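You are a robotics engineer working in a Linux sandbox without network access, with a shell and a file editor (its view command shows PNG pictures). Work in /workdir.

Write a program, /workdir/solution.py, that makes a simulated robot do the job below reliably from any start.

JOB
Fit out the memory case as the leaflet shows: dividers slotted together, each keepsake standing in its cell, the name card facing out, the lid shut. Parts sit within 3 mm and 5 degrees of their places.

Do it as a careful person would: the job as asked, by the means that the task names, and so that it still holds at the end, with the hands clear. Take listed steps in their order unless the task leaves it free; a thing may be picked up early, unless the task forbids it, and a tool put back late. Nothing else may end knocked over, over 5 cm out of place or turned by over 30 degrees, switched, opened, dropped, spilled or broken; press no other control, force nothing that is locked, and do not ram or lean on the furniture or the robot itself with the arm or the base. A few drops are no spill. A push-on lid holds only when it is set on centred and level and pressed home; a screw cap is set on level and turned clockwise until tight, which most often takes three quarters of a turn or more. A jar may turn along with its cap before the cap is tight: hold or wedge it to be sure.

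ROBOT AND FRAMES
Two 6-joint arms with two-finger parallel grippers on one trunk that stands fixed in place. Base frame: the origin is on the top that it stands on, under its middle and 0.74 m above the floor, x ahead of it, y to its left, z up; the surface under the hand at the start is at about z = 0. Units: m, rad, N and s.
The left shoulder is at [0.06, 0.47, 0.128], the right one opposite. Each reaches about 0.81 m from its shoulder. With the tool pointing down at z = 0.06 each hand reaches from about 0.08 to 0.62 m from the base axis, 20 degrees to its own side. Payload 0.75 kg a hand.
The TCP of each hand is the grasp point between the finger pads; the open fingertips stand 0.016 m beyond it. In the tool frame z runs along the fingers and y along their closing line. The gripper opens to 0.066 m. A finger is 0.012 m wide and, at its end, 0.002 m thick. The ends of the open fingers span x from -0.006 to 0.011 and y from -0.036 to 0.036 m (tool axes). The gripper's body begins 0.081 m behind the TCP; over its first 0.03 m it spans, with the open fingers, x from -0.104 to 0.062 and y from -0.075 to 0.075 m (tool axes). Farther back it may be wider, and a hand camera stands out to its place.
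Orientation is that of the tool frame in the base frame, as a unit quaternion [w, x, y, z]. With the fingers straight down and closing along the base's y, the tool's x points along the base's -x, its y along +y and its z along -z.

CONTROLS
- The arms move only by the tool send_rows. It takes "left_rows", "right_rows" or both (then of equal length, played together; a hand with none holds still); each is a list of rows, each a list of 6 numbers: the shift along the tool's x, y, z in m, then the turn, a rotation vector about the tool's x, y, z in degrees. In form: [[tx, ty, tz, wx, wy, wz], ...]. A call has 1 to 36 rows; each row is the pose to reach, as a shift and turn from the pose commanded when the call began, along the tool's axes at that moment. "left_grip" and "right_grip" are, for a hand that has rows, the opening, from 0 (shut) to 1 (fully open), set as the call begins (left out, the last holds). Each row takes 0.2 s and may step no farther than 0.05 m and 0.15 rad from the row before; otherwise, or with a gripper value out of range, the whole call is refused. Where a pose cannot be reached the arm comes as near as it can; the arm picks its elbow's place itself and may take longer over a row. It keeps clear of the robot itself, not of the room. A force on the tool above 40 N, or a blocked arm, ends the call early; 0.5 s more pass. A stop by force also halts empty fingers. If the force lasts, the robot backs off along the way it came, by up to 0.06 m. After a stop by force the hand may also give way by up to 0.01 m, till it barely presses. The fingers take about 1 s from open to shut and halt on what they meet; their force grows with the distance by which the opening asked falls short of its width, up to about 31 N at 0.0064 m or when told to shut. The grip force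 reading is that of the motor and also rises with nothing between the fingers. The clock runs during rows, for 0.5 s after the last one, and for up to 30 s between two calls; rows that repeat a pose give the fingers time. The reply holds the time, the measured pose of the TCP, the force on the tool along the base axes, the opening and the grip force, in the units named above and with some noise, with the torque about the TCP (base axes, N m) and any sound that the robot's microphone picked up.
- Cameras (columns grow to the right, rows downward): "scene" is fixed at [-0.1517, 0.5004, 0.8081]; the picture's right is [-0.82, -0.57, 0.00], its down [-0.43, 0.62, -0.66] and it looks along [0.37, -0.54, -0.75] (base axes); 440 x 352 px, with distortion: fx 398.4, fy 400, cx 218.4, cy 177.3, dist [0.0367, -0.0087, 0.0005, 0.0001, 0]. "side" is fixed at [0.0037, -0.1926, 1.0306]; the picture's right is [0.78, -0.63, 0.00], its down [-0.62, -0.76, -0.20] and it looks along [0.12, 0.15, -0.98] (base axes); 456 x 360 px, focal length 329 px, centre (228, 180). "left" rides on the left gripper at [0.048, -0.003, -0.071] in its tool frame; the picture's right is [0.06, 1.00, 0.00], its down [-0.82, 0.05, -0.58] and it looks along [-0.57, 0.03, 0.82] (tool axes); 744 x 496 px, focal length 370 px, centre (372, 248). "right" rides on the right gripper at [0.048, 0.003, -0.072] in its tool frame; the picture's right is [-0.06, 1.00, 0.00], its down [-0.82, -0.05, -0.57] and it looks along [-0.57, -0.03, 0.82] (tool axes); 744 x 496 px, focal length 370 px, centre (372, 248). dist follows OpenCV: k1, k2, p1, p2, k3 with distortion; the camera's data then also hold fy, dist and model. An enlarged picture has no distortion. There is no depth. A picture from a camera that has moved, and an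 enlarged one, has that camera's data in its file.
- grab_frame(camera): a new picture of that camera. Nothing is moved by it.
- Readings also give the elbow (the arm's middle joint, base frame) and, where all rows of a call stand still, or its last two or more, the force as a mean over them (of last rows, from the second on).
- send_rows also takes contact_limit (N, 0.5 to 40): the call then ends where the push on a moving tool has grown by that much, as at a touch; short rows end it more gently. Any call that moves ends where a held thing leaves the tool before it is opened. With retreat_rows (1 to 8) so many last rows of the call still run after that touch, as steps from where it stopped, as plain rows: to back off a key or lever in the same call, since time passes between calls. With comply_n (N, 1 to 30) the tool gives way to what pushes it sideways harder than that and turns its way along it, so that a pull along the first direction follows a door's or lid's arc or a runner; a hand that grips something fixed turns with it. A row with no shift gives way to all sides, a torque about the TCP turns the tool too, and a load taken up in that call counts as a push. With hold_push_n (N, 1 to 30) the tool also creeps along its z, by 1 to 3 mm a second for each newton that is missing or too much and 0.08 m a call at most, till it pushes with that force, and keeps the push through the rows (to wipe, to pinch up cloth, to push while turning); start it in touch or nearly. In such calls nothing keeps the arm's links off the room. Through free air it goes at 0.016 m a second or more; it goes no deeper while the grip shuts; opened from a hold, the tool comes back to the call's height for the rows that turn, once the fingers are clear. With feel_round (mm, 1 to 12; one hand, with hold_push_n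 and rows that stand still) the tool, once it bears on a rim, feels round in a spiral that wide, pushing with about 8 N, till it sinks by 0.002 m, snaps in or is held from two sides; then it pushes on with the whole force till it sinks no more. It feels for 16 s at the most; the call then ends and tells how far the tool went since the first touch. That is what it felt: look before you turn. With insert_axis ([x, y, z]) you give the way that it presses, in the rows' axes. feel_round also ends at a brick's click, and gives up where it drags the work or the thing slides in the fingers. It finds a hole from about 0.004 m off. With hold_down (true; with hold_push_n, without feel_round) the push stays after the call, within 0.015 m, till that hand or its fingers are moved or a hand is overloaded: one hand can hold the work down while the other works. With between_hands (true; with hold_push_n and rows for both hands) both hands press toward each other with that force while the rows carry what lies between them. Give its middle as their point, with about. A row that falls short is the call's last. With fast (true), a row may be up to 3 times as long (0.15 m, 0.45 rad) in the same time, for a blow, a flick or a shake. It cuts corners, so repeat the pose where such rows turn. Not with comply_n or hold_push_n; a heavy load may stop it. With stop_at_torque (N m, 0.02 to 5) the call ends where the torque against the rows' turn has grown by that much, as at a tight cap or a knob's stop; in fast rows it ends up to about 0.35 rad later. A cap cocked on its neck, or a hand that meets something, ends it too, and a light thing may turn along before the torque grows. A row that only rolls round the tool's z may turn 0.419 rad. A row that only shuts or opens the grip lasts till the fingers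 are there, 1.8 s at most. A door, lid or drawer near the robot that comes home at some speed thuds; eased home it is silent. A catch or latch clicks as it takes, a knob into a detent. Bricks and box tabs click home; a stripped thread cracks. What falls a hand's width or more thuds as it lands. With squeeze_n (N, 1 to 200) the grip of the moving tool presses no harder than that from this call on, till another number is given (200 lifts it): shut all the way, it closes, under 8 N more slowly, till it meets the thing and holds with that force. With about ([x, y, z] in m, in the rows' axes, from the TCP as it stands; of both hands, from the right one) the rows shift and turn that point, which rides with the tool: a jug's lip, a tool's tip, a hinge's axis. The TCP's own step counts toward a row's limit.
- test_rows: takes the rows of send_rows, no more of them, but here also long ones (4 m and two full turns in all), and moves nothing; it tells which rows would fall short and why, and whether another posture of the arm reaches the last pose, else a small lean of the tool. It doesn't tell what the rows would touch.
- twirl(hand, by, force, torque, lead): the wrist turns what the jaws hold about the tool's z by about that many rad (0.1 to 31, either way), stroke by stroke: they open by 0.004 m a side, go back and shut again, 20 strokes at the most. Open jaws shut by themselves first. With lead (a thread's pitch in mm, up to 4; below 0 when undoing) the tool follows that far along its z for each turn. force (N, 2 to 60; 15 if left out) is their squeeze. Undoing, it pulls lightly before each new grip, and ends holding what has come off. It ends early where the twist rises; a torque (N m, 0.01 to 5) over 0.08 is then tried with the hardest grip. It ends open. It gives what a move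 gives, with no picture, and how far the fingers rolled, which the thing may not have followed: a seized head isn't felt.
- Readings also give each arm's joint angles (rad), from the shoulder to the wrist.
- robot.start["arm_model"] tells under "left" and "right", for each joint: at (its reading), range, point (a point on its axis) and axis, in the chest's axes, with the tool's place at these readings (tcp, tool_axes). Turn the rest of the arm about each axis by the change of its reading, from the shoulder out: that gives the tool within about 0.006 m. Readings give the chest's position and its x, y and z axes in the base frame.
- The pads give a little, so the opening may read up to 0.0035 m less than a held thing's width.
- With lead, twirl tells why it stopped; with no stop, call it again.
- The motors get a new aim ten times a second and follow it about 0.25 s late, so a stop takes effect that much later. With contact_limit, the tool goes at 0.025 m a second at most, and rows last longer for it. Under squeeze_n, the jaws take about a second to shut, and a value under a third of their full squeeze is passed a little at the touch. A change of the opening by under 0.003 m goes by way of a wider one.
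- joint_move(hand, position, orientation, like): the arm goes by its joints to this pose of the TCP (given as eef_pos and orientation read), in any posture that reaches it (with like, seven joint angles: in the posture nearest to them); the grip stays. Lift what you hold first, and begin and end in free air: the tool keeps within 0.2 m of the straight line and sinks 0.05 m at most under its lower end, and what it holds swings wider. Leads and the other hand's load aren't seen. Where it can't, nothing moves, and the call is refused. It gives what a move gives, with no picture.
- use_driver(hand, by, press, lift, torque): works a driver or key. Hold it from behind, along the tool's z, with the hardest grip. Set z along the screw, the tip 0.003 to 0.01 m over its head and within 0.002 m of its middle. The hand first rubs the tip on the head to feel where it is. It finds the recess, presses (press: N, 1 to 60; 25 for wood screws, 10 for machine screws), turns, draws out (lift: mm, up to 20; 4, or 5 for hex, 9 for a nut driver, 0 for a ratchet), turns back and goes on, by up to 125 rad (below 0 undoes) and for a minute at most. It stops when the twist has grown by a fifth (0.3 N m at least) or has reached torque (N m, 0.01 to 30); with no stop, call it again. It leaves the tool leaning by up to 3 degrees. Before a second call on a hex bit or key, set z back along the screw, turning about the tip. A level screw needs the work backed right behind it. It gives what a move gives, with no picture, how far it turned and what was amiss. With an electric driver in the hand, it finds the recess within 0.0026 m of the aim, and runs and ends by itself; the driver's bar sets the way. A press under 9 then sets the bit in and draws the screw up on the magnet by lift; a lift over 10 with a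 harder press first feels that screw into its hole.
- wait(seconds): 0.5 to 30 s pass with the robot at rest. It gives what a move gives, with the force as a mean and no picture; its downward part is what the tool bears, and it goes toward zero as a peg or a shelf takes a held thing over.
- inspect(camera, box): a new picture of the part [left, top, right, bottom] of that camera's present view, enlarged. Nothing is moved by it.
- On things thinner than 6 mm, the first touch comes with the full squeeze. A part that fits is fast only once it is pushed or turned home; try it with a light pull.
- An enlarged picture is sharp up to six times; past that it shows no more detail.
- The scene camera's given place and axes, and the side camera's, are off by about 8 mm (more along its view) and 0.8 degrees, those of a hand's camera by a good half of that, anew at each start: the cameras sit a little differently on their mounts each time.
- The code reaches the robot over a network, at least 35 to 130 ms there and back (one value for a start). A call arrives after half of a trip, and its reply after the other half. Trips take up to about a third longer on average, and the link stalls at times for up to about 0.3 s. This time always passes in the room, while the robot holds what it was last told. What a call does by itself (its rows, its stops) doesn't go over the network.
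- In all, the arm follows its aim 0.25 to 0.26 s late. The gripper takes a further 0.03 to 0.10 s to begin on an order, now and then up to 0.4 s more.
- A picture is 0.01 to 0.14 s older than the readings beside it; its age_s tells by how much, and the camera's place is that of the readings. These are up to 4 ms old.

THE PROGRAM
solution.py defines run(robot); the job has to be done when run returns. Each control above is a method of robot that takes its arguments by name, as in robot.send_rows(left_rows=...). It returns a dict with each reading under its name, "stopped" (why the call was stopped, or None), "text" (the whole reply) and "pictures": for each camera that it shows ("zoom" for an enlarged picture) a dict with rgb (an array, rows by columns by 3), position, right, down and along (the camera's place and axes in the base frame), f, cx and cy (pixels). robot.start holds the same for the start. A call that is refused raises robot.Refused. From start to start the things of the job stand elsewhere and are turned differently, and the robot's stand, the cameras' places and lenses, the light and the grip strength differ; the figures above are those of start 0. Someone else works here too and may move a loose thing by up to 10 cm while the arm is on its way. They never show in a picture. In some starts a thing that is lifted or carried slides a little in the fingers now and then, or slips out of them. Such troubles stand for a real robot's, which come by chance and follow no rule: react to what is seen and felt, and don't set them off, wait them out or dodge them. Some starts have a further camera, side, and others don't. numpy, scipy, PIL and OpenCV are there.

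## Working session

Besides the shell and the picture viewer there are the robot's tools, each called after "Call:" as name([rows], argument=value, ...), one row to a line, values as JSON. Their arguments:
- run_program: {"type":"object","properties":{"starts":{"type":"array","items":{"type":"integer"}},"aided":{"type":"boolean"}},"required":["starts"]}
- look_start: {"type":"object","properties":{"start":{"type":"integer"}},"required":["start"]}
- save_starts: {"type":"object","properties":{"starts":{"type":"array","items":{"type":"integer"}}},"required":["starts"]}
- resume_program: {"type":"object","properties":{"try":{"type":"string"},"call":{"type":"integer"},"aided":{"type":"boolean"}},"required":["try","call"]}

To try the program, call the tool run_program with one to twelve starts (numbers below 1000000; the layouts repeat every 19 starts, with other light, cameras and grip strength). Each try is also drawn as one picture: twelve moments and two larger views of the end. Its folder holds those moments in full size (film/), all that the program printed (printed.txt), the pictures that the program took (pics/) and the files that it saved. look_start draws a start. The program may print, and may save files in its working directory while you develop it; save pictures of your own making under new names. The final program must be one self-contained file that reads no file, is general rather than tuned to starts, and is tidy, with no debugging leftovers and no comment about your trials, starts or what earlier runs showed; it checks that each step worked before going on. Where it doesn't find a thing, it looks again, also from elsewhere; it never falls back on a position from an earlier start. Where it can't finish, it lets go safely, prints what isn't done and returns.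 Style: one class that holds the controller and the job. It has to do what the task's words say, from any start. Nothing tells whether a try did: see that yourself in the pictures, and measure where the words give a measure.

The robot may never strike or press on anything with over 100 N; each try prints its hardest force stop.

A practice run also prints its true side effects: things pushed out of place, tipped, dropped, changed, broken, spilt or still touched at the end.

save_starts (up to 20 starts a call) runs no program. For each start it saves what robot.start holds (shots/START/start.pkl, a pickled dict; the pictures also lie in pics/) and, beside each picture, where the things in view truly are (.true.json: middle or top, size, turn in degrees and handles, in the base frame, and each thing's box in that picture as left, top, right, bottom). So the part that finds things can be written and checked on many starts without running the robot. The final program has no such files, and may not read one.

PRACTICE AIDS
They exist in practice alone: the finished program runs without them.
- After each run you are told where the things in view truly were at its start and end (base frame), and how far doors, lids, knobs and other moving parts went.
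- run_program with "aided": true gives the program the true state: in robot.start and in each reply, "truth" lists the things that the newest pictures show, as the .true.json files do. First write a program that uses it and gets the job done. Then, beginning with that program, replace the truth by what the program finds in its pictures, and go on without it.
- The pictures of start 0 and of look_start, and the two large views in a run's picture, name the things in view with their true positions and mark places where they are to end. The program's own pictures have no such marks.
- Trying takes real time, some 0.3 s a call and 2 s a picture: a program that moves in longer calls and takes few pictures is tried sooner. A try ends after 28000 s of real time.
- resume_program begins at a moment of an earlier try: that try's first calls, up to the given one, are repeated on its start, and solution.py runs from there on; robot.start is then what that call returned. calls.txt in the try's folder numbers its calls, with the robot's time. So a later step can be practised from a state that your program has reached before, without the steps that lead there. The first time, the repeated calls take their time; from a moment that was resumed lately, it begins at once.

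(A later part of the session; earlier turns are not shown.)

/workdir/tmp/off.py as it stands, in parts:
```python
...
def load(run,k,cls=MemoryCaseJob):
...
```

View /workdir/runs/023_start21/film.png

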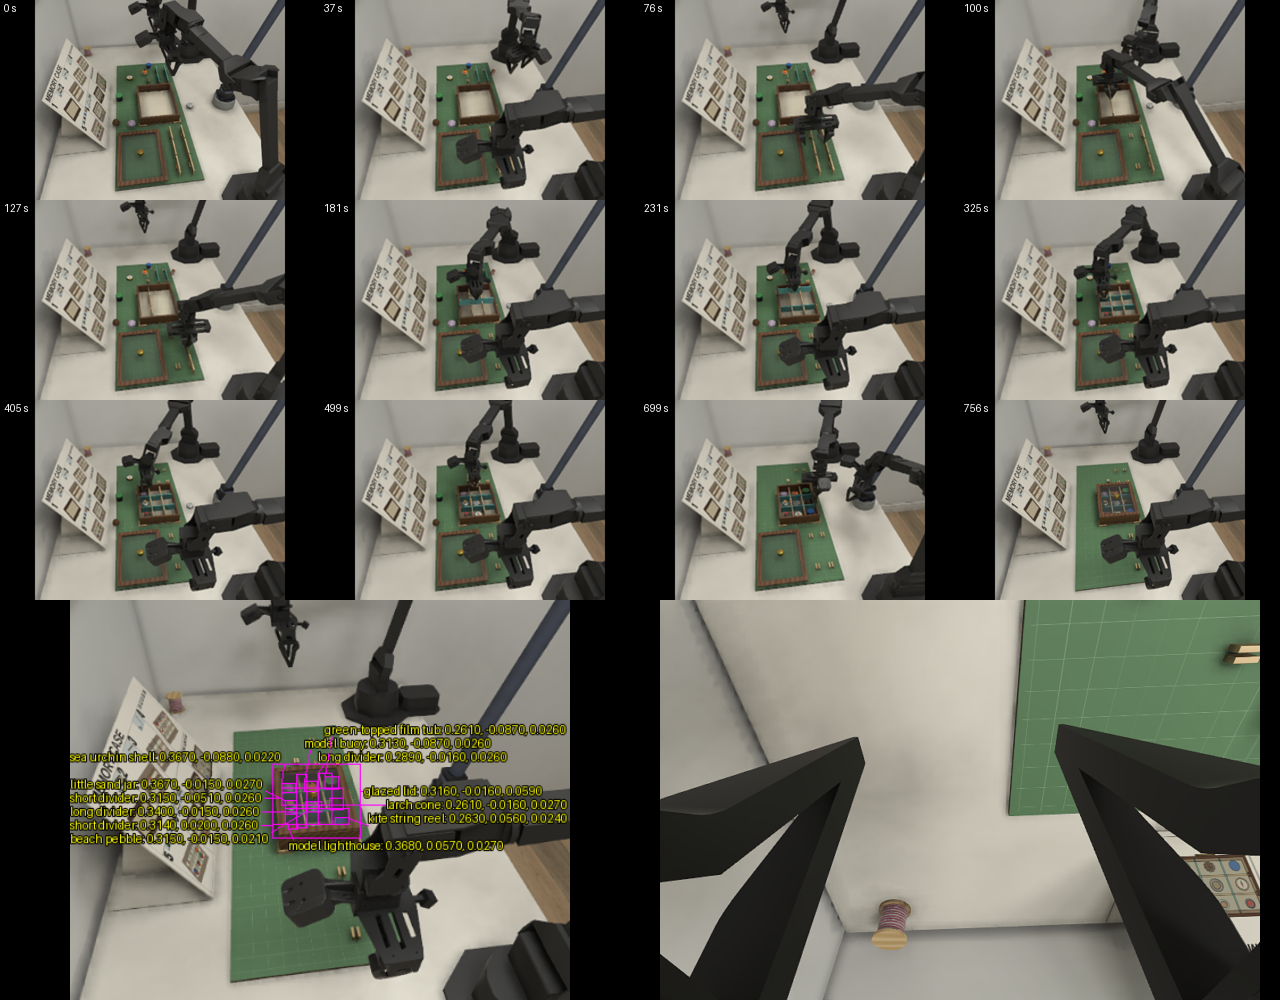

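```bash
cd /workdir && cp solution.py tmp/fallback_v1.py && ls runs/023_start21 runs/023_start21/film && cat runs/023_start2*/printed.txt; cat tmp/ev.py; cat tmp/e8.py
```

```text
runs/023_start21:
calls.txt
film
film.png
pics
printed.txt
solution.py

runs/023_start21/film:
00_0s.png
01_37s.png
02_76s.png
03_100s.png
04_127s.png
05_181s.png
06_231s.png
07_325s.png
08_405s.png
09_499s.png
10_699s.png
11_756s.png
# end errors from the aided truth in log.pkl: usage ev.py runs...
import pickle,sys,numpy as np,re
CELL={'model lighthouse':(52,72),'little sand jar':(52,0),'sea urchin shell':(52,-72),'pocket compass':(0,72),'beach pebble':(0,0),'model buoy':(0,-72),'kite string reel':(-52,72),'larch cone':(-52,0),'green-topped film tub':(-52,-72),'glazed lid':(0,0),'seaside name card':(-85.7,0)}
for run in sys.argv[1:]:
    f,log=pickle.load(open(f'{run}/log.pkl','rb')); last={}
    for n,k,a,r in log:
        for t in r.get('truth',[]): last[t['name']]=t
    if 'memory case' not in last: continue
    c=np.array(last['memory case']['centre'][:2])*1000+[2.7,0]
    e={n:np.linalg.norm(np.array(last[n]['centre'][:2])*1000-c-CELL[n]) for n in CELL if n in last}
    txt=open(f'{run}/printed.txt').read()
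    print(run.split('/')[-1],' '.join(f'{v:.1f}'+(f"/t{last[n]['tilt']}" if last[n]['tilt'] else '') for n,v in e.items()),'lidz',last['glazed lid']['centre'][2],'| grasps',txt.count('grasp '),'mishaps',len(re.findall('Mishap|Trying',txt)))
# data run: let go of things on purpose and photograph how they land
START=int(os.getcwd().split('start')[-1]); RNG=np.random.default_rng(START)
TN={**KN,'far long divider':'long divider','near long divider':'long divider','left short divider':'short divider','right short divider':'short divider','name card':'seaside name card'}
def drop(j,hand,name,T):
    try: j.travel(hand,T,CARRY_HEIGHT)
    except Trouble as t: print('   no way',t)
    near=j.bodies[name].T[:3,3].copy(); j.arms[hand].held=None; del j.bodies[name]
    j.set_grip(hand,FULL_OPEN,squeeze_n=200)
    b=j.bearing(hand,near)
    for height,swing in ((.2,0),(.13,25),(.11,-30)):
        r=j.robot.log[-1][3]
        try:
            V=j.within_reach(hand,j.viewpoint(hand,near*[1,1,0]+[0,0,.015],b+swing,height*.5,height+.03,rise=-4)); j.travel(hand,V)
        except Trouble as t: print('   no view',t); continue
        v=j.look(hand); ts=[t for t in j.robot.log[-1][3]['truth'] if t['name']==TN[name]]
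        for t in ts: t['p']=apply(j.bodies['board'].T,np.array(t['centre'])-origin(j))
        if ts:
            t=min(ts,key=lambda t:np.linalg.norm((t['p']-near)[:2])); print(f'   DROP {name} v{j.nv} located {v.located} at',((np.array(t['centre'])-origin(j))*1000).round(),'tilt',t['tilt'],'yaw',t['yaw'],'went',round(np.linalg.norm((t['p']-near)[:2])*1000)); near=t['p']
def main(j):
    j.survey_board(); j.explore(['lid',*KEEPSAKES]); B=j.bodies['board'].T; inside=START%2
    for name in list(PARTS)[:4]+list(KEEPSAKES)+['name card']:
        j.stage=name; print(name,j.robot.n)
        try:
            if name in PARTS:
                if inside and name!='name card': j.do_step(name); continue
                hand,hold,seat=j.plan_part(name); j.take_part(hand,name,hold); a=j.where(hand); b=raised(j.bodies['case'].T@seat@hold,.049)
                s={'far long divider':.4,'near long divider':1,'left short divider':.15,'right short divider':1,'name card':.75 if inside else .3}[name]
                drop(j,hand,name,raised(nudge(a,delta(b,a)*s),(1-s)*.028))
            else:
                hand,take,put,goal=j.come_over(name,j.plan_keepsake); j.take_round(hand,name,take,j.bodies[name].shape.width,squeeze_n=15)
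                p=(j.bodies['case'].T@SEATS[name])[:3,3]+np.r_[RNG.uniform(-.022,.022,2),0] if inside else j.where(hand)[:3,3]
                drop(j,hand,name,tool([*p[:2],CARRY_HEIGHT],j.bearing(hand,p),RNG.uniform(0,15) if inside else RNG.uniform(35,50)))
        except Trouble as t: print('   trouble',t); j.let_go()
```

```bash
cd /workdir
ls runs | head -40; ls runs/001_start0/pics runs/002_start0/pics runs/003_start0/pics 2>/dev/null | grep png | head -60; cat start0/pics/000_scene.json | head -30; ls start0/pics shots/0 shots/0/pics
```

```text
002_start0
003_start0
005_start0
005_start1
006_start0
006_start2
007_start0
008_start0
008_start1
009_start0
009_start1
010_start0
010_start3
011_start0
011_start3
012_start0
012_start5
013_start0
013_start1
014_start0
014_start6
015_start0
015_start6
016_start11
016_start18
016_start2
016_start3
017_start10
017_start4
017_start5
017_start7
017_start8
017_start9
018_start12
018_start13
018_start14
018_start15
018_start16
018_start17
019_start13
000_left.png
000_right.png
000_scene.png
000_side.png
003_right.png
004_zoom.png
007_zoom.png
008_zoom.png
010_right.png
013_right.png
015_left.png
000_left.png
000_right.png
000_scene.png
000_side.png
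003_right.png
005_zoom.png
006_zoom.png
007_zoom.png
008_zoom.png
009_zoom.png
011_zoom.png
012_zoom.png
015_right.png
016_zoom.png
017_zoom.png
020_right.png
021_zoom.png
022_zoom.png
025_right.png
026_zoom.png
027_zoom.png
031_zoom.png
036_zoom.png
038_zoom.png
{"position": [-0.1517, 0.5004, 0.8081], "right": [-0.8234, -0.5674, 0.0], "down": [-0.4279, 0.621, -0.6567], "along": [0.3726, -0.5407, -0.7542], "f": 398.4, "cx": 218.4, "cy": 177.3, "fy": 400.0, "dist": [0.0367, -0.0087, 0.0005, 0.0001, 0], "model": "radial", "age_s": 0.065}shots/0:
pics
start.pkl

shots/0/pics:
000_left.json
000_left.png
000_left.true.json
000_right.json
000_right.png
000_right.true.json
000_scene.json
000_scene.png
000_scene.true.json
000_side.json
000_side.png
000_side.true.json

start0/pics:
000_left.json
000_left.png
000_right.json
000_right.png
000_scene.json
000_scene.png
000_side.json
000_side.png
```

```bash
cd /workdir && cat tmp/mont.py; python3 tmp/mont.py tmp/a.png 3 0.7 $(ls runs/003_start0/pics/*zoom.png | head -9 | sed 's/^/@/')
```

```text
import cv2,numpy as np,sys
def mont(files,out,cols=2,scale=1.0,label=True):
    ims=[]
    for f in files:
        rot=f.endswith('@')
        im=cv2.imread(f.rstrip('@'))
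        if im is None: print('missing',f); continue
        if rot: im=np.ascontiguousarray(im[::-1,::-1])
        if scale!=1: im=cv2.resize(im,None,fx=scale,fy=scale,interpolation=cv2.INTER_AREA if scale<1 else cv2.INTER_CUBIC)
        if label: cv2.putText(im,f.split('/')[-1][:-4],(4,14),0,0.5,(0,255,255),1)
        ims.append(im)
    H=max(i.shape[0] for i in ims); W=max(i.shape[1] for i in ims)
    rows=(len(ims)+cols-1)//cols
    M=np.zeros((H*rows,W*cols,3),np.uint8)
    for k,i in enumerate(ims): M[k//cols*H:k//cols*H+i.shape[0],k%cols*W:k%cols*W+i.shape[1]]=i
    cv2.imwrite(out,M)
if __name__=='__main__':
    mont(sys.argv[4:],sys.argv[1],int(sys.argv[2]),float(sys.argv[3]))
missing @runs/003_start0/pics/005_zoom.png
missing @runs/003_start0/pics/006_zoom.png
missing @runs/003_start0/pics/007_zoom.png
missing @runs/003_start0/pics/008_zoom.png
missing @runs/003_start0/pics/009_zoom.png
missing @runs/003_start0/pics/011_zoom.png
missing @runs/003_start0/pics/012_zoom.png
missing @runs/003_start0/pics/016_zoom.png
missing @runs/003_start0/pics/017_zoom.png[ WARN:0@0.012] global loadsave.cpp:275 findDecoder imread_('@runs/003_start0/pics/005_zoom.png'): can't open/read file: check file path/integrity
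[ WARN:0@0.013] global loadsave.cpp:275 findDecoder imread_('@runs/003_start0/pics/006_zoom.png'): can't open/read file: check file path/integrity
[ WARN:0@0.013] global loadsave.cpp:275 findDecoder imread_('@runs/003_start0/pics/007_zoom.png'): can't open/read file: check file path/integrity
[ WARN:0@0.013] global loadsave.cpp:275 findDecoder imread_('@runs/003_start0/pics/008_zoom.png'): can't open/read file: check file path/integrity
[ WARN:0@0.013] global loadsave.cpp:275 findDecoder imread_('@runs/003_start0/pics/009_zoom.png'): can't open/read file: check file path/integrity
[ WARN:0@0.013] global loadsave.cpp:275 findDecoder imread_('@runs/003_start0/pics/011_zoom.png'): can't open/read file: check file path/integrity
[ WARN:0@0.013] global loadsave.cpp:275 findDecoder imread_('@runs/003_start0/pics/012_zoom.png'): can't open/read file: check file path/integrity
[ WARN:0@0.013] global loadsave.cpp:275 findDecoder imread_('@runs/003_start0/pics/016_zoom.png'): can't open/read file: check file path/integrity
[ WARN:0@0.013] global loadsave.cpp:275 findDecoder imread_('@runs/003_start0/pics/017_zoom.png'): can't open/read file: check file path/integrity
Traceback (most recent call last):
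  File "/workdir/tmp/mont.py", line 18, in <module>
    mont(sys.argv[4:],sys.argv[1],int(sys.argv[2]),float(sys.argv[3]))
    ~~~~^^^^^^^^^^^^^^^^^^^^^^^^^^^^^^^^^^^^^^^^^^^^^^^^^^^^^^^^^^^^^^
  File "/workdir/tmp/mont.py", line 12, in mont
    H=max(i.shape[0] for i in ims); W=max(i.shape[1] for i in ims)
ValueError: max() iterable argument is empty
```

View /workdir/tmp/a.png

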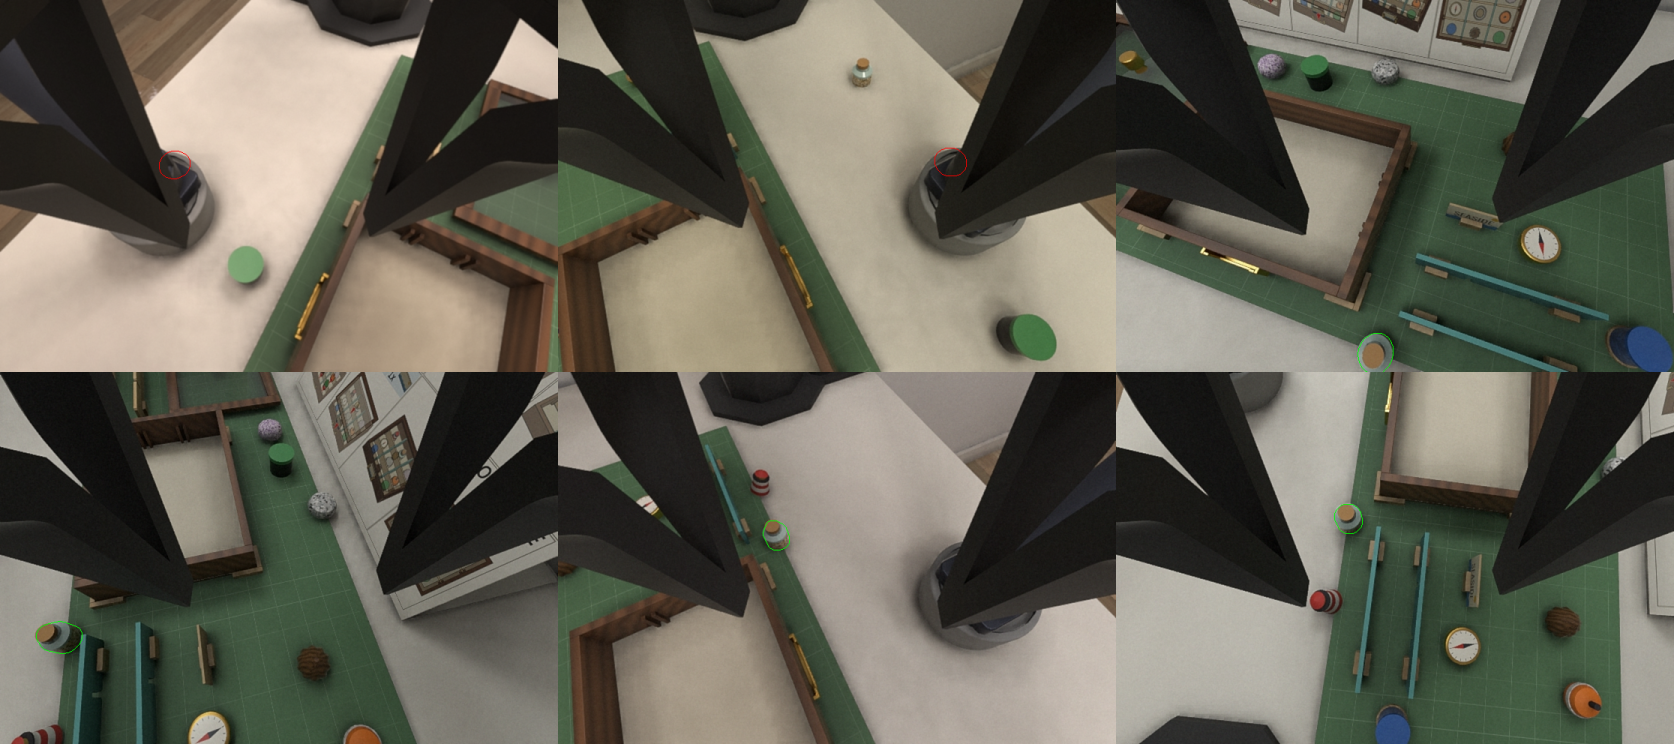

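```bash
cd /workdir && python3 tmp/mont.py tmp/a.png 3 0.7 $(ls runs/003_start0/pics/*zoom.png | head -9 | sed 's/$/@/')
```

```text
(no output)
```

View /workdir/tmp/a.png

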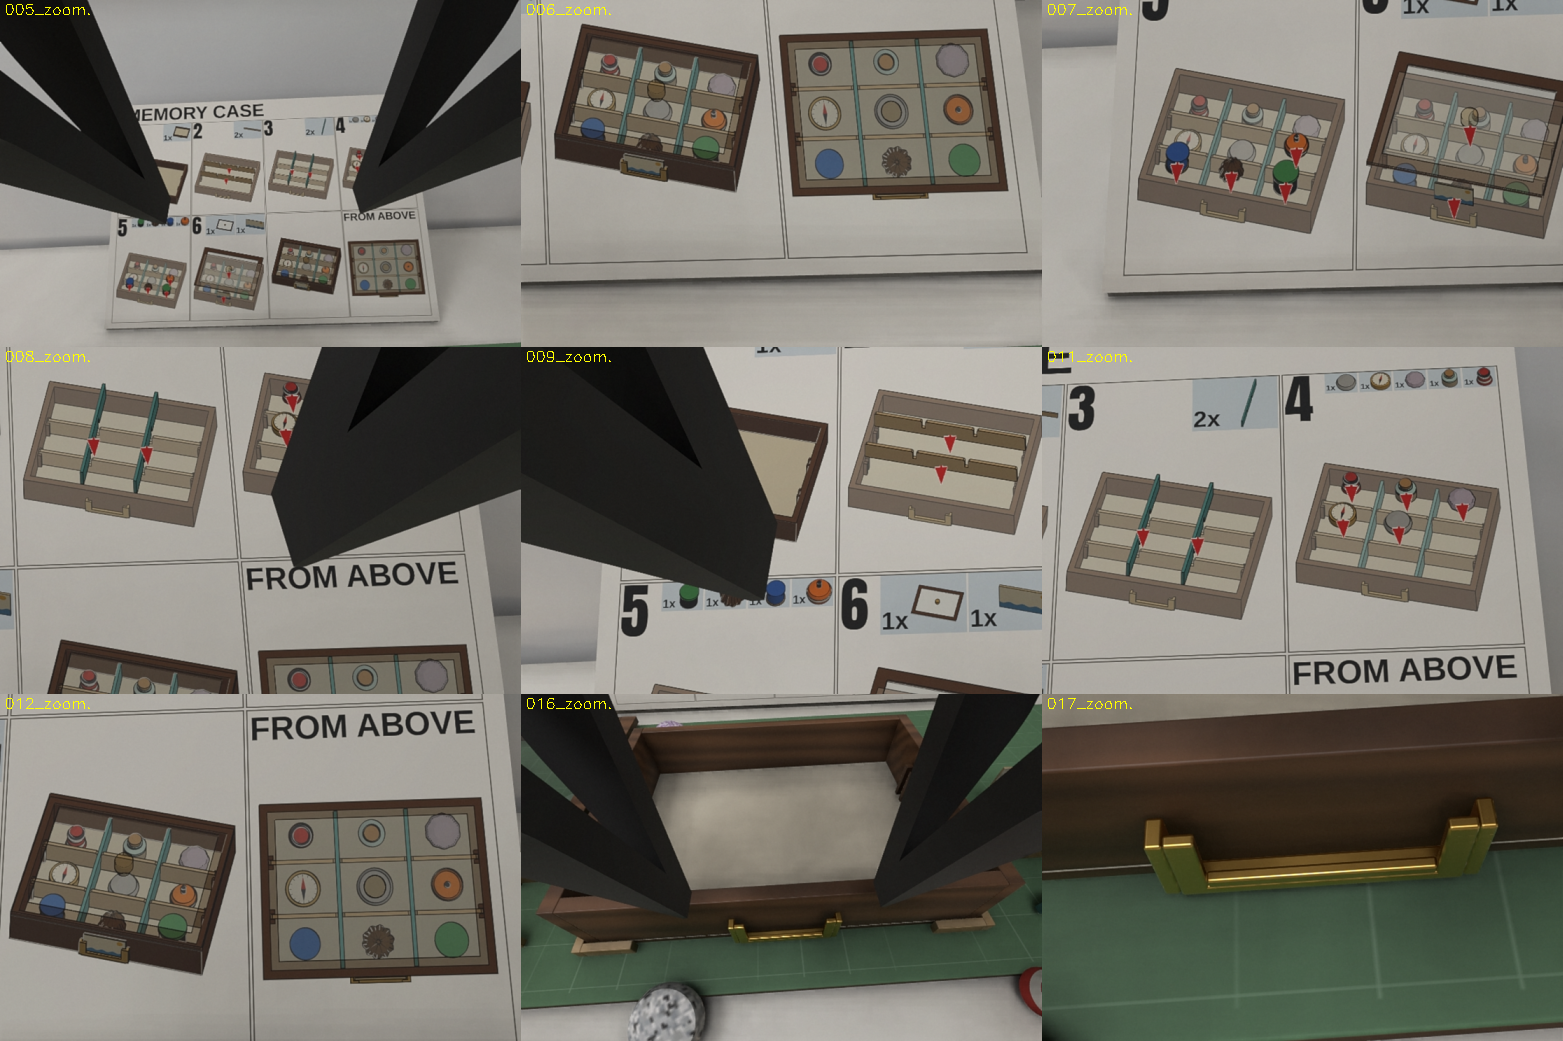

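```bash
cd /workdir && cat tmp/off.py tmp/dbg.py tmp/ed.py build.py; sed -n '/^lighthouse/,/^name card/p' runs/022_start34/printed.txt | cut -c1-170
```

```text
# offline: rebuild a job from a saved view
import sys; sys.path.insert(0,'/workdir/tmp')
from dbg import *
class Fake:
    def __init__(s,start): s.start=start
def forms(n):
    if n=='board': return board_shape()
    if n=='case': return case_shape()
    if n in PARTS: return PARTS[n][0]
    if n=='lid': return LID
    if n in FIXTURES: return FIXTURES[n][0]
    if n in KEEPSAKES: return KEEPSAKES[n][0]
    return None
def load(run,k,cls=MemoryCaseJob):
    j=cls(Fake(pickle.load(open(f'/workdir/runs/{run}/start.pkl','rb'))))
    d,st=pickle.load(open(f'/workdir/runs/{run}/v{k:03d}.pkl','rb'))
    v=NS(**d); v.rgb=cv2.imdecode(d['rgb'],1).astype(np.float32); v.hidden=cv2.imdecode(d['hidden'],0)
    if 'fingers' in d: v.fingers=cv2.imdecode(d['fingers'],0)
    j.now=st['now']; j.st=st; j.fallen=dict(st.get('fallen',{}))
    for n,b in st['bodies'].items(): j.bodies[n]=NS(**{'seat':None,'width':0,**b}); j.bodies[n].shape=forms(n)
    for h,a in st['arms'].items():
        vars(j.arms[h]).update(a); arm=j.arms[h]
        if arm.fixes: arm.gain=np.linalg.inv(j.kinship(arm.fixes,arm.fixes)+block_diag(*[f.covariance for f in arm.fixes]))
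    return j,v
import sys; sys.path.insert(0,'/workdir/tmp')
from job import *
import pickle,json,glob,time
np.set_printoptions(precision=3,suppress=True,linewidth=200)
def draw(v,S=None,z=1,gain=1.0):
    im=np.clip(v.rgb[...,::-1]*gain,0,255).astype(np.uint8)
    cs,_=cv2.findContours(v.hidden,cv2.RETR_LIST,cv2.CHAIN_APPROX_NONE); im=im.copy(); cv2.drawContours(im,cs,-1,(255,0,255),1)
    im=cv2.resize(im,None,fx=z,fy=z,interpolation=cv2.INTER_CUBIC)
    S=getattr(v,'samples',None) if S is None else S
    if S is not None:
        for p,t,ok in zip(S.uv,S.tangent,S.found):
            cv2.line(im,tuple((((p-t*1.2)+.5)*z*16-8).astype(int)),tuple((((p+t*1.2)+.5)*z*16-8).astype(int)),(0,255,0) if ok else (0,0,255),1,cv2.LINE_AA,4)
    return np.ascontiguousarray(im[::-1,::-1]) if v.camera in HANDS else im
def sheet(ims,out,cols=3,scale=1.0):
    ims=[cv2.resize(i,None,fx=scale,fy=scale,interpolation=cv2.INTER_AREA) for i in ims]
    H=max(i.shape[0] for i in ims); W=max(i.shape[1] for i in ims); M=np.zeros((H*((len(ims)+cols-1)//cols),W*cols,3),np.uint8)
    for k,i in enumerate(ims): M[k//cols*H:k//cols*H+i.shape[0],k%cols*W:k%cols*W+i.shape[1]]=i
    cv2.imwrite(out,M)
def truth(s):
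    T={}
    for f in sorted(glob.glob(f'/workdir/shots/{s}/pics/*.true.json')):
        for t in json.load(open(f))['things']: T[(t['name'],tuple(t['centre']))]=t
    return list(T.values())
def mm(d): d=np.asarray(d); return np.r_[d[:3]*1000,d[3:]/DEG].round(2)
def sub(f,a,b,cnt=1):
    f='/workdir/'+f; s=open(f).read(); assert a in s,(f,a); open(f,'w').write(s.replace(a,b,cnt))
def cut(f,a,b,new):
    "replace from a up to (not including) b; b None = end"
    f='/workdir/'+f; s=open(f).read(); i=s.index(a); k=len(s) if b is None else s.index(b,i+1); open(f,'w').write(s[:i]+new+s[k:])
import glob,sys
src=''.join(open(f).read() for f in sorted(glob.glob('/workdir/src/[0-9]*.py')))
open('/workdir/tmp/job.py','w').write(src)
for extra in sys.argv[1:]: src+='\n\n'+open(extra).read()
open('/workdir/solution.py','w').write(src)
lighthouse call 149 t 227.2
   sight v57 moved 0.9 [795.25, 1.55, 1.0] tilt 0 off 372.8 ([0.3, -0.9, 0.0], 'tilt', 0) 
   sight v58 moved 1.5 [786.19, 1.56, 1.0] tilt 0 off 372.0 ([1.8, -0.9, 0.0], 'tilt', 0) 
   grasp right 20.7 of 20.8 12.4 [ 0.01 -0.07 -1.36 -0.12 -0.1  -0.22] pitch 7 call 158
   put [0.2 0.5 4. ] tilt 0 20.3 [2.0, 7.1, 12.2] call 167
   sight v60 moved 1.3 [703.08, 1.36, 1.0] tilt 0 off 1.3 ([0.0, 0.5, 0.0], 'tilt', 0) 
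sand jar call 171 t 274.5
   sight v61 moved 0.1 [1164.21, 1.98, 1.0] tilt 17 off 178.0 ([0.3, 0.1, -0.4], 'tilt', 18) 
   sight v62 moved 0.1 [1223.13, 2.06, 1.0] tilt 17 off 177.9 ([0.2, 0.2, -0.4], 'tilt', 18) 
   grasp right 25.7 of 26.4 15.7 [ 1.3   0.14  0.11  0.07 -0.06 -0.17] pitch 0 call 181
   put [ 0.1  0.1 -0.2] tilt 0 25.7 [0.9, 0.5, 6.0] call 187
   sight v64 moved 0.5 [1083.45, 1.83, 1.0] tilt 0 off 0.3 ([-0.7, 0.6, 0.0], 'tilt', 0) 
shell call 191 t 307.5
   sight v65 moved 0.4 [2365.69, 2.95, 1.0] tilt 0 off 193.3 ([-0.2, 0.1, 0.0], 'tilt', 0) 
   sight v66 moved 0.0 [2320.51, 2.95, 1.0] tilt 0 off 193.3 ([-0.2, 0.1, 0.0], 'tilt', 0) 
   grasp left 33.5 of 34.6 14.9 [-0.43  0.58  0.17  0.25  0.16  0.09] pitch 14 call 205
   put [0.1 0.5 1.1] tilt 3 33.5 [6.9, -18.0, 0.7] call 212
   sight v68 moved 1.3 [2062.8, 2.54, 1.0] tilt 0 off 0.4 ([0.5, -0.5, 0.0], 'tilt', 0) 
compass call 217 t 350.8
   sight v69 moved 0.5 [2247.37, 2.41, 1.0] tilt 0 off 385.5 ([-0.4, -0.2, 0.0], 'tilt', 0) 
   sight v70 moved 0.0 [2214.15, 2.4, 1.0] tilt 0 off 385.5 ([-0.4, -0.2, 0.0], 'tilt', 0) 
   grasp right 33.1 of 34.6 16.0 [ 0.5  -0.13  1.55 -0.11 -0.33  0.3 ] pitch 0 call 230
   put [0.3 1.  0.2] tilt 0 33.1 [4.3, 11.4, 1.1] call 237
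   sight v72 moved 0.3 [1660.73, 1.78, 1.0] tilt 0 off 0.4 ([-0.2, 0.4, 0.0], 'tilt', 0) 
pebble call 241 t 388.3
   sight v73 moved 1.2 [2477.5, 2.99, 1.0] tilt 0 off 154.2 ([-0.2, -0.2, 0.0], 'tilt', 0) 
   sight v74 moved 0.0 [2432.0, 3.0, 1.0] tilt 0 off 154.2 ([-0.2, -0.2, 0.0], 'tilt', 0) 
   grasp right 34.3 of 35.4 15.6 [-0.23  0.66  0.27  0.19  0.17  0.01] pitch 0 call 251
   put [ 0.3 -0.1  0.4] tilt 0 34.3 [0.9, 0.0, 1.1] call 261
   sight v76 moved 1.0 [2375.1, 2.85, 1.0] tilt 0 off 0.8 ([-0.8, 0.4, 0.0], 'tilt', 0) 
buoy call 265 t 419.8
   sight v77 moved 0.2 [1701.84, 2.55, 1.0] tilt 0 off 312.8 ([-0.0, -0.2, 0.0], 'tilt', 0) 
   sight v78 moved 0.1 [1650.95, 2.53, 1.0] tilt 0 off 312.8 ([-0.0, -0.1, 0.0], 'tilt', 0) 
   grasp right 29.6 of 31.0 12.6 [ 0.17 -0.26 -0.38 -0.1  -0.07 -0.09] pitch 0 call 275
   put [ 1.   0.2 -0.5] tilt 0 29.6 [1.6, 0.2, 3.9] call 284
   sight v80 moved 2.3 [1618.08, 2.4, 1.0] tilt 0 off 1.4 ([-0.6, -0.3, 0.0], 'tilt', 0) 
reel call 288 t 449.1
   sight v81 moved 0.3 [2217.96, 2.61, 1.0] tilt 0 off 341.3 ([-0.2, -0.0, 0.0], 'tilt', 0) 
   sight v82 moved 0.0 [2190.11, 2.59, 1.0] tilt 0 off 341.2 ([-0.2, -0.0, 0.0], 'tilt', 0) 
   grasp right 26.1 of 30.2 12.7 [ 0.29 -0.61 -0.47 -0.09 -0.01  0.49] pitch 0 call 298
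   put [ 0.3  0.9 -0.2] tilt 0 26.1 [2.5, 8.8, 4.3] call 307
   sight v84 moved 1.8 [1942.92, 2.31, 1.0] tilt 0 off 1.8 ([-0.5, 0.6, 0.0], 'tilt', 0) 
larch cone call 311 t 479.6
   sight v85 moved 0.2 [1185.91, 1.99, 1.0] tilt 0 off 202.2 ([0.4, 0.6, 0.0], 'tilt', 0) 
   sight v86 moved 0.1 [1185.64, 2.02, 1.0] tilt 0 off 202.2 ([0.4, 0.6, 0.0], 'tilt', 0) 
   grasp right 28.5 of 30.0 15.6 [-0.55  0.27  0.58 -0.01  0.17 -0.3 ] pitch 0 call 321
   put [ 0.2  0.9 -0.5] tilt 0 28.5 [-0.7, -1.7, 4.8] call 333
   sight v88 moved 0.5 [1335.78, 2.26, 1.0] tilt 0 off 0.6 ([0.7, -0.0, 0.0], 'tilt', 0) 
film tub call 337 t 513.0
   sight v89 moved 0.2 [1874.6, 2.08, 1.0] tilt 0 off 212.8 ([-0.2, 0.0, 0.0], 'tilt', 0) 
   sight v90 moved 0.1 [1825.83, 2.02, 1.0] tilt 0 off 212.8 ([-0.3, -0.0, 0.0], 'tilt', 0) 
   grasp right 29.6 of 32.4 15.7 [-0.11 -1.61 -2.76 -0.23  0.07 -0.02] pitch 0 call 347
   put [ 0.2  0.2 -0.7] tilt 1 30.0 [-0.2, -0.7, 1.6] call 354
   sight v92 moved 1.7 [2306.23, 2.56, 0.99] tilt 0 off 1.3 ([-0.7, 0.3, 0.0], 'tilt', 0) 
name card call 358 t 544.3
```

```bash
cd /workdir && cat > tmp/t32.py <<'E'
# trace of true keepsake positions relative to the true case over the run
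import pickle,sys,numpy as np
CELL={'model lighthouse':(52,72),'little sand jar':(52,0),'sea urchin shell':(52,-72),'pocket compass':(0,72),'beach pebble':(0,0),'model buoy':(0,-72),'kite string reel':(-52,72),'larch cone':(-52,0),'green-topped film tub':(-52,-72)}
for run in sys.argv[1:]:
    f,log=pickle.load(open(f'{run}/log.pkl','rb')); print(run)
    tr={n:[] for n in [*CELL,'memory case']}
    for n,k,a,r in log:
        for t in r.get('truth',[]):
            if t['name'] in tr:
                p=tuple(np.round(np.array(t['centre'][:2])*1000).astype(int).tolist())+((t['yaw'],) if t['name']=='memory case' else ())
                if (t['name']=='memory case' or t['centre'][2]<.03) and (not tr[t['name']] or tr[t['name']][-1][1]!=p): tr[t['name']].append((n,p))
    c0=np.array(tr['memory case'][0][1][:2])+[3,0]
    print('  case',[(n,(p[0]+3-int(c0[0]),p[1]-int(c0[1]),p[2])) for n,p in tr['memory case']])
    for n in CELL:
        print('  ',n[-10:],[(k,tuple((np.array(p)-c0-CELL[n]).tolist())) for k,p in tr[n] if np.abs(np.array(p)-c0-CELL[n]).max()<8])
E
python3 tmp/t32.py runs/021_* runs/022_*; python3 - <<'E'
import pickle
f,log=pickle.load(open('/workdir/runs/022_start34/log.pkl','rb'))
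print([t for t in log[-8][3].get('truth',[])][:2])
for l in log[::-1]:
    if l[3].get('truth'): print(l[3]['truth'][:3]); break
E
```

```text
runs/021_start13
  case [(1, (0, 0, -90.0)), (33, (0, -1, -90.0)), (230, (1, 1, -90.0)), (322, (1, 0, -90.0)), (411, (1, -1, -90.0)), (455, (1, 0, -90.0))]
   lighthouse [(165, (2, -1)), (229, (2, 0)), (230, (2, 1)), (411, (2, 0)), (455, (3, 0))]
   e sand jar [(183, (0, -2)), (185, (1, -1)), (230, (1, 1)), (294, (2, 1)), (411, (1, 0)), (455, (2, 0))]
   chin shell [(207, (2, -1)), (208, (1, -1)), (209, (0, -1)), (230, (0, 1)), (232, (0, 0)), (255, (1, 1)), (322, (1, 0))]
   et compass [(227, (1, 0)), (229, (2, -1)), (230, (2, 0)), (232, (2, -1)), (247, (2, -2)), (251, (0, 1)), (253, (0, 0)), (411, (0, -1))]
   ach pebble [(274, (2, 2)), (275, (2, 1)), (276, (4, 0)), (277, (2, 2)), (278, (3, 1)), (296, (3, 0)), (301, (1, 0)), (302, (1, 1)), (303, (1, 0)), (411, (1, -1))]
   model buoy [(320, (1, 1)), (321, (0, 0)), (411, (0, -1)), (455, (1, -1))]
   tring reel [(340, (1, -1)), (411, (0, -1)), (431, (1, -1))]
   larch cone [(365, (2, 0)), (366, (3, 1)), (387, (3, 0)), (388, (2, 1)), (389, (1, 0)), (390, (1, 1)), (411, (1, 0))]
   d film tub [(406, (0, 1)), (407, (2, 0)), (409, (1, -1)), (410, (1, 1)), (411, (0, 0))]
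runs/021_start8
  case [(1, (0, 0, -90.0)), (42, (0, -1, -90.0)), (117, (1, -1, -90.0)), (146, (0, -1, -90.0)), (253, (0, 0, -90.0)), (275, (1, 1, -90.0)), (314, (0, -1, -90.0)), (456, (1, 0, -90.0))]
   lighthouse [(177, (1, 1)), (179, (0, -1)), (180, (1, -1)), (181, (1, 0)), (182, (0, 0)), (251, (1, 0)), (275, (1, 1)), (314, (1, -1)), (427, (1, 0))]
   e sand jar [(202, (0, -1)), (203, (-1, 2)), (204, (1, 0)), (205, (0, 0)), (275, (1, 2)), (314, (0, 0)), (430, (1, 0))]
   chin shell [(246, (0, 0)), (247, (-1, 3)), (248, (-1, 1)), (249, (0, 1)), (275, (0, 3)), (314, (0, 1)), (456, (0, 2)), (458, (1, 1))]
   et compass [(273, (0, 0)), (275, (1, 0)), (314, (0, -2)), (427, (1, -2)), (429, (1, -1))]
   ach pebble [(291, (0, 0)), (292, (0, 1)), (314, (0, -1)), (456, (0, 0))]
   model buoy [(312, (0, 1)), (313, (0, 0)), (314, (-1, 0)), (456, (0, 0))]
   tring reel [(333, (1, -1)), (334, (0, -2)), (335, (0, -1)), (336, (-1, -1)), (337, (0, -1)), (338, (0, -2)), (427, (0, -1))]
   larch cone [(356, (2, -2)), (360, (2, 0)), (365, (2, -1)), (370, (1, -2))]
   d film tub [(394, (0, -5)), (395, (0, -1)), (396, (0, -2)), (401, (0, -3)), (403, (1, -1)), (430, (1, 0))]
runs/022_start31
  case [(1, (0, 0, -90.0)), (36, (0, -1, -90.0)), (41, (0, 0, -90.0)), (46, (0, -1, -90.0)), (72, (1, -1, -90.0)), (107, (0, -1, -90.0)), (147, (0, 0, -90.0)), (229, (0, -1, -90.0)), (253, (1, 1, -90.0)), (293, (1, 0, -90.0)), (315, (1, 1, -90.0))]
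   lighthouse [(171, (0, -1)), (173, (1, 0)), (175, (1, 1)), (177, (-2, -2)), (179, (0, 1)), (229, (0, 0)), (252, (0, 1)), (253, (1, 2))]
   e sand jar [(199, (0, 0)), (200, (1, 1)), (203, (0, 0)), (204, (1, 0)), (253, (2, 2)), (293, (2, 1)), (315, (1, 2)), (316, (2, 2))]
   chin shell [(224, (0, 1)), (226, (0, 0)), (228, (0, -1)), (253, (0, 1)), (293, (0, 0)), (315, (0, 1))]
   et compass [(246, (1, 0)), (247, (0, 0)), (249, (0, -1)), (251, (0, 0)), (253, (1, 0)), (293, (1, -1)), (315, (1, 0))]
   ach pebble [(271, (1, 1)), (272, (1, 2)), (293, (1, 1)), (315, (1, 2))]
   model buoy [(288, (1, 2)), (290, (0, 1)), (292, (1, 2)), (293, (1, 1)), (315, (0, 2))]
   tring reel [(308, (2, 1)), (309, (1, 2)), (310, (3, 2)), (311, (2, 1)), (312, (2, 2)), (313, (1, 1)), (315, (1, 2))]
   larch cone [(338, (0, 3)), (341, (-1, 2)), (342, (0, 1)), (343, (0, 2)), (344, (-1, 3)), (357, (-1, 0)), (362, (1, 0)), (363, (1, 1))]
   d film tub [(380, (1, 0)), (381, (0, 0)), (382, (1, 2)), (383, (1, 1)), (385, (2, 1)), (387, (1, 1))]
runs/022_start34
  case [(1, (0, 0, -90.0)), (64, (1, -1, -90.0)), (107, (0, -1, -90.0)), (215, (-1, 1, -90.0)), (285, (0, -1, -90.0)), (308, (0, 0, -90.0)), (355, (-1, -1, -90.0)), (405, (0, 0, -90.0))]
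   lighthouse [(164, (-3, -2)), (165, (-2, 0)), (166, (-2, -1)), (168, (-2, 0)), (213, (-2, 1)), (214, (-2, 2)), (285, (-2, 0))]
   e sand jar [(187, (-1, -1)), (188, (-1, 0)), (213, (-1, 1)), (285, (0, 0)), (355, (-1, -1)), (405, (-1, 0))]
   chin shell [(210, (-1, 0)), (211, (0, 1)), (213, (0, 2)), (216, (0, 0)), (285, (0, -1))]
   et compass [(236, (-1, 1)), (285, (0, -1)), (355, (-1, -1))]
   ach pebble [(257, (-1, 2)), (258, (-1, 0)), (259, (1, 0)), (260, (0, 1)), (262, (-1, 1)), (285, (0, -1)), (355, (-1, -1)), (380, (0, -1))]
   model buoy [(282, (0, 1)), (285, (0, -1)), (407, (1, -1))]
   tring reel [(303, (1, 0)), (304, (-1, -1)), (305, (1, -2)), (306, (1, 1)), (307, (1, 0)), (308, (1, 1)), (355, (0, 0)), (405, (0, 1))]
   larch cone [(327, (-1, 0)), (329, (-1, 1)), (333, (-1, 0)), (334, (0, 0)), (355, (-1, 0))]
   d film tub [(354, (-3, -1))]
runs/022_start35
  case [(1, (0, 0, -90.0)), (43, (0, -1, -90.0)), (82, (0, 0, -90.0)), (245, (0, 1, -90.0)), (405, (1, 1, -90.0))]
   lighthouse [(179, (0, -1)), (180, (0, 1)), (181, (0, 0)), (245, (0, 1)), (377, (1, 1))]
   e sand jar [(200, (-1, 1)), (223, (-1, 0)), (245, (-1, 2)), (287, (-1, 1)), (405, (-1, 2))]
   chin shell [(217, (0, 0)), (218, (-1, 1)), (219, (1, 1)), (220, (0, 1)), (222, (1, 1)), (223, (0, 1)), (245, (1, 2)), (287, (0, 2)), (308, (1, 2)), (332, (0, 2)), (375, (1, 2))]
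   et compass [(243, (0, 0)), (245, (0, 1)), (246, (0, 0)), (287, (0, -1)), (405, (1, 0))]
   ach pebble [(262, (1, 0)), (263, (1, 1)), (264, (1, 2))]
   model buoy [(283, (0, 1)), (285, (0, 2)), (287, (0, 1))]
   tring reel [(303, (0, -1)), (304, (1, 2)), (305, (0, 0)), (306, (0, 2)), (307, (0, 1)), (309, (1, 2))]
   larch cone [(328, (0, 1)), (331, (-1, 2)), (405, (0, 2))]
   d film tub [(349, (0, 0)), (350, (0, 1)), (351, (-1, 1)), (378, (0, 1))]
runs/022_start36
  case [(1, (0, 0, -90.0)), (35, (0, -1, -90.0)), (148, (0, 0, -90.0)), (258, (0, 1, -90.0))]
   lighthouse [(168, (0, -1)), (169, (0, 0)), (258, (0, 2)), (372, (0, 1)), (398, (0, 2)), (422, (0, 1))]
   e sand jar [(190, (-1, 2)), (192, (1, 1)), (258, (1, 3))]
   chin shell [(233, (1, 0)), (258, (1, 2)), (303, (1, 1))]
   et compass [(256, (-1, 1)), (258, (0, 1)), (372, (-1, 1)), (423, (0, 1))]
   ach pebble [(273, (0, 1)), (274, (-1, 1)), (275, (1, 3)), (276, (0, 2)), (372, (0, 1)), (397, (0, 2)), (422, (0, 1))]
   model buoy [(302, (0, 2))]
   tring reel [(319, (1, 2)), (320, (0, 2))]
   larch cone [(345, (-1, 2))]
   d film tub [(368, (-2, 1)), (370, (0, 1)), (371, (-2, 1)), (372, (-2, 0)), (386, (-1, 0)), (397, (-1, 1)), (423, (-1, 0))]
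[{'name': 'long divider', 'centre': [0.238, -0.016, 0.026], 'size': [0.211, 0.004, 0.03], 'yaw': -90.0, 'tilt': 0, 'foot_top_z': [0.011, 0.041]}, {'name': 'short divider', 'centre': [0.264, -0.052, 0.026], 'size': [0.151, 0.004, 0.03], 'yaw': 180.0, 'tilt': 0, 'foot_top_z': [0.011, 0.041]}]
[{'name': 'long divider', 'centre': [0.238, -0.016, 0.026], 'size': [0.211, 0.004, 0.03], 'yaw': -90.0, 'tilt': 0, 'foot_top_z': [0.011, 0.041]}, {'name': 'short divider', 'centre': [0.264, -0.052, 0.026], 'size': [0.151, 0.004, 0.03], 'yaw': 180.0, 'tilt': 0, 'foot_top_z': [0.011, 0.041]}, {'name': 'long divider', 'centre': [0.29, -0.016, 0.026], 'size': [0.211, 0.004, 0.03], 'yaw': -90.0, 'tilt': 0, 'foot_top_z': [0.011, 0.041]}]
```

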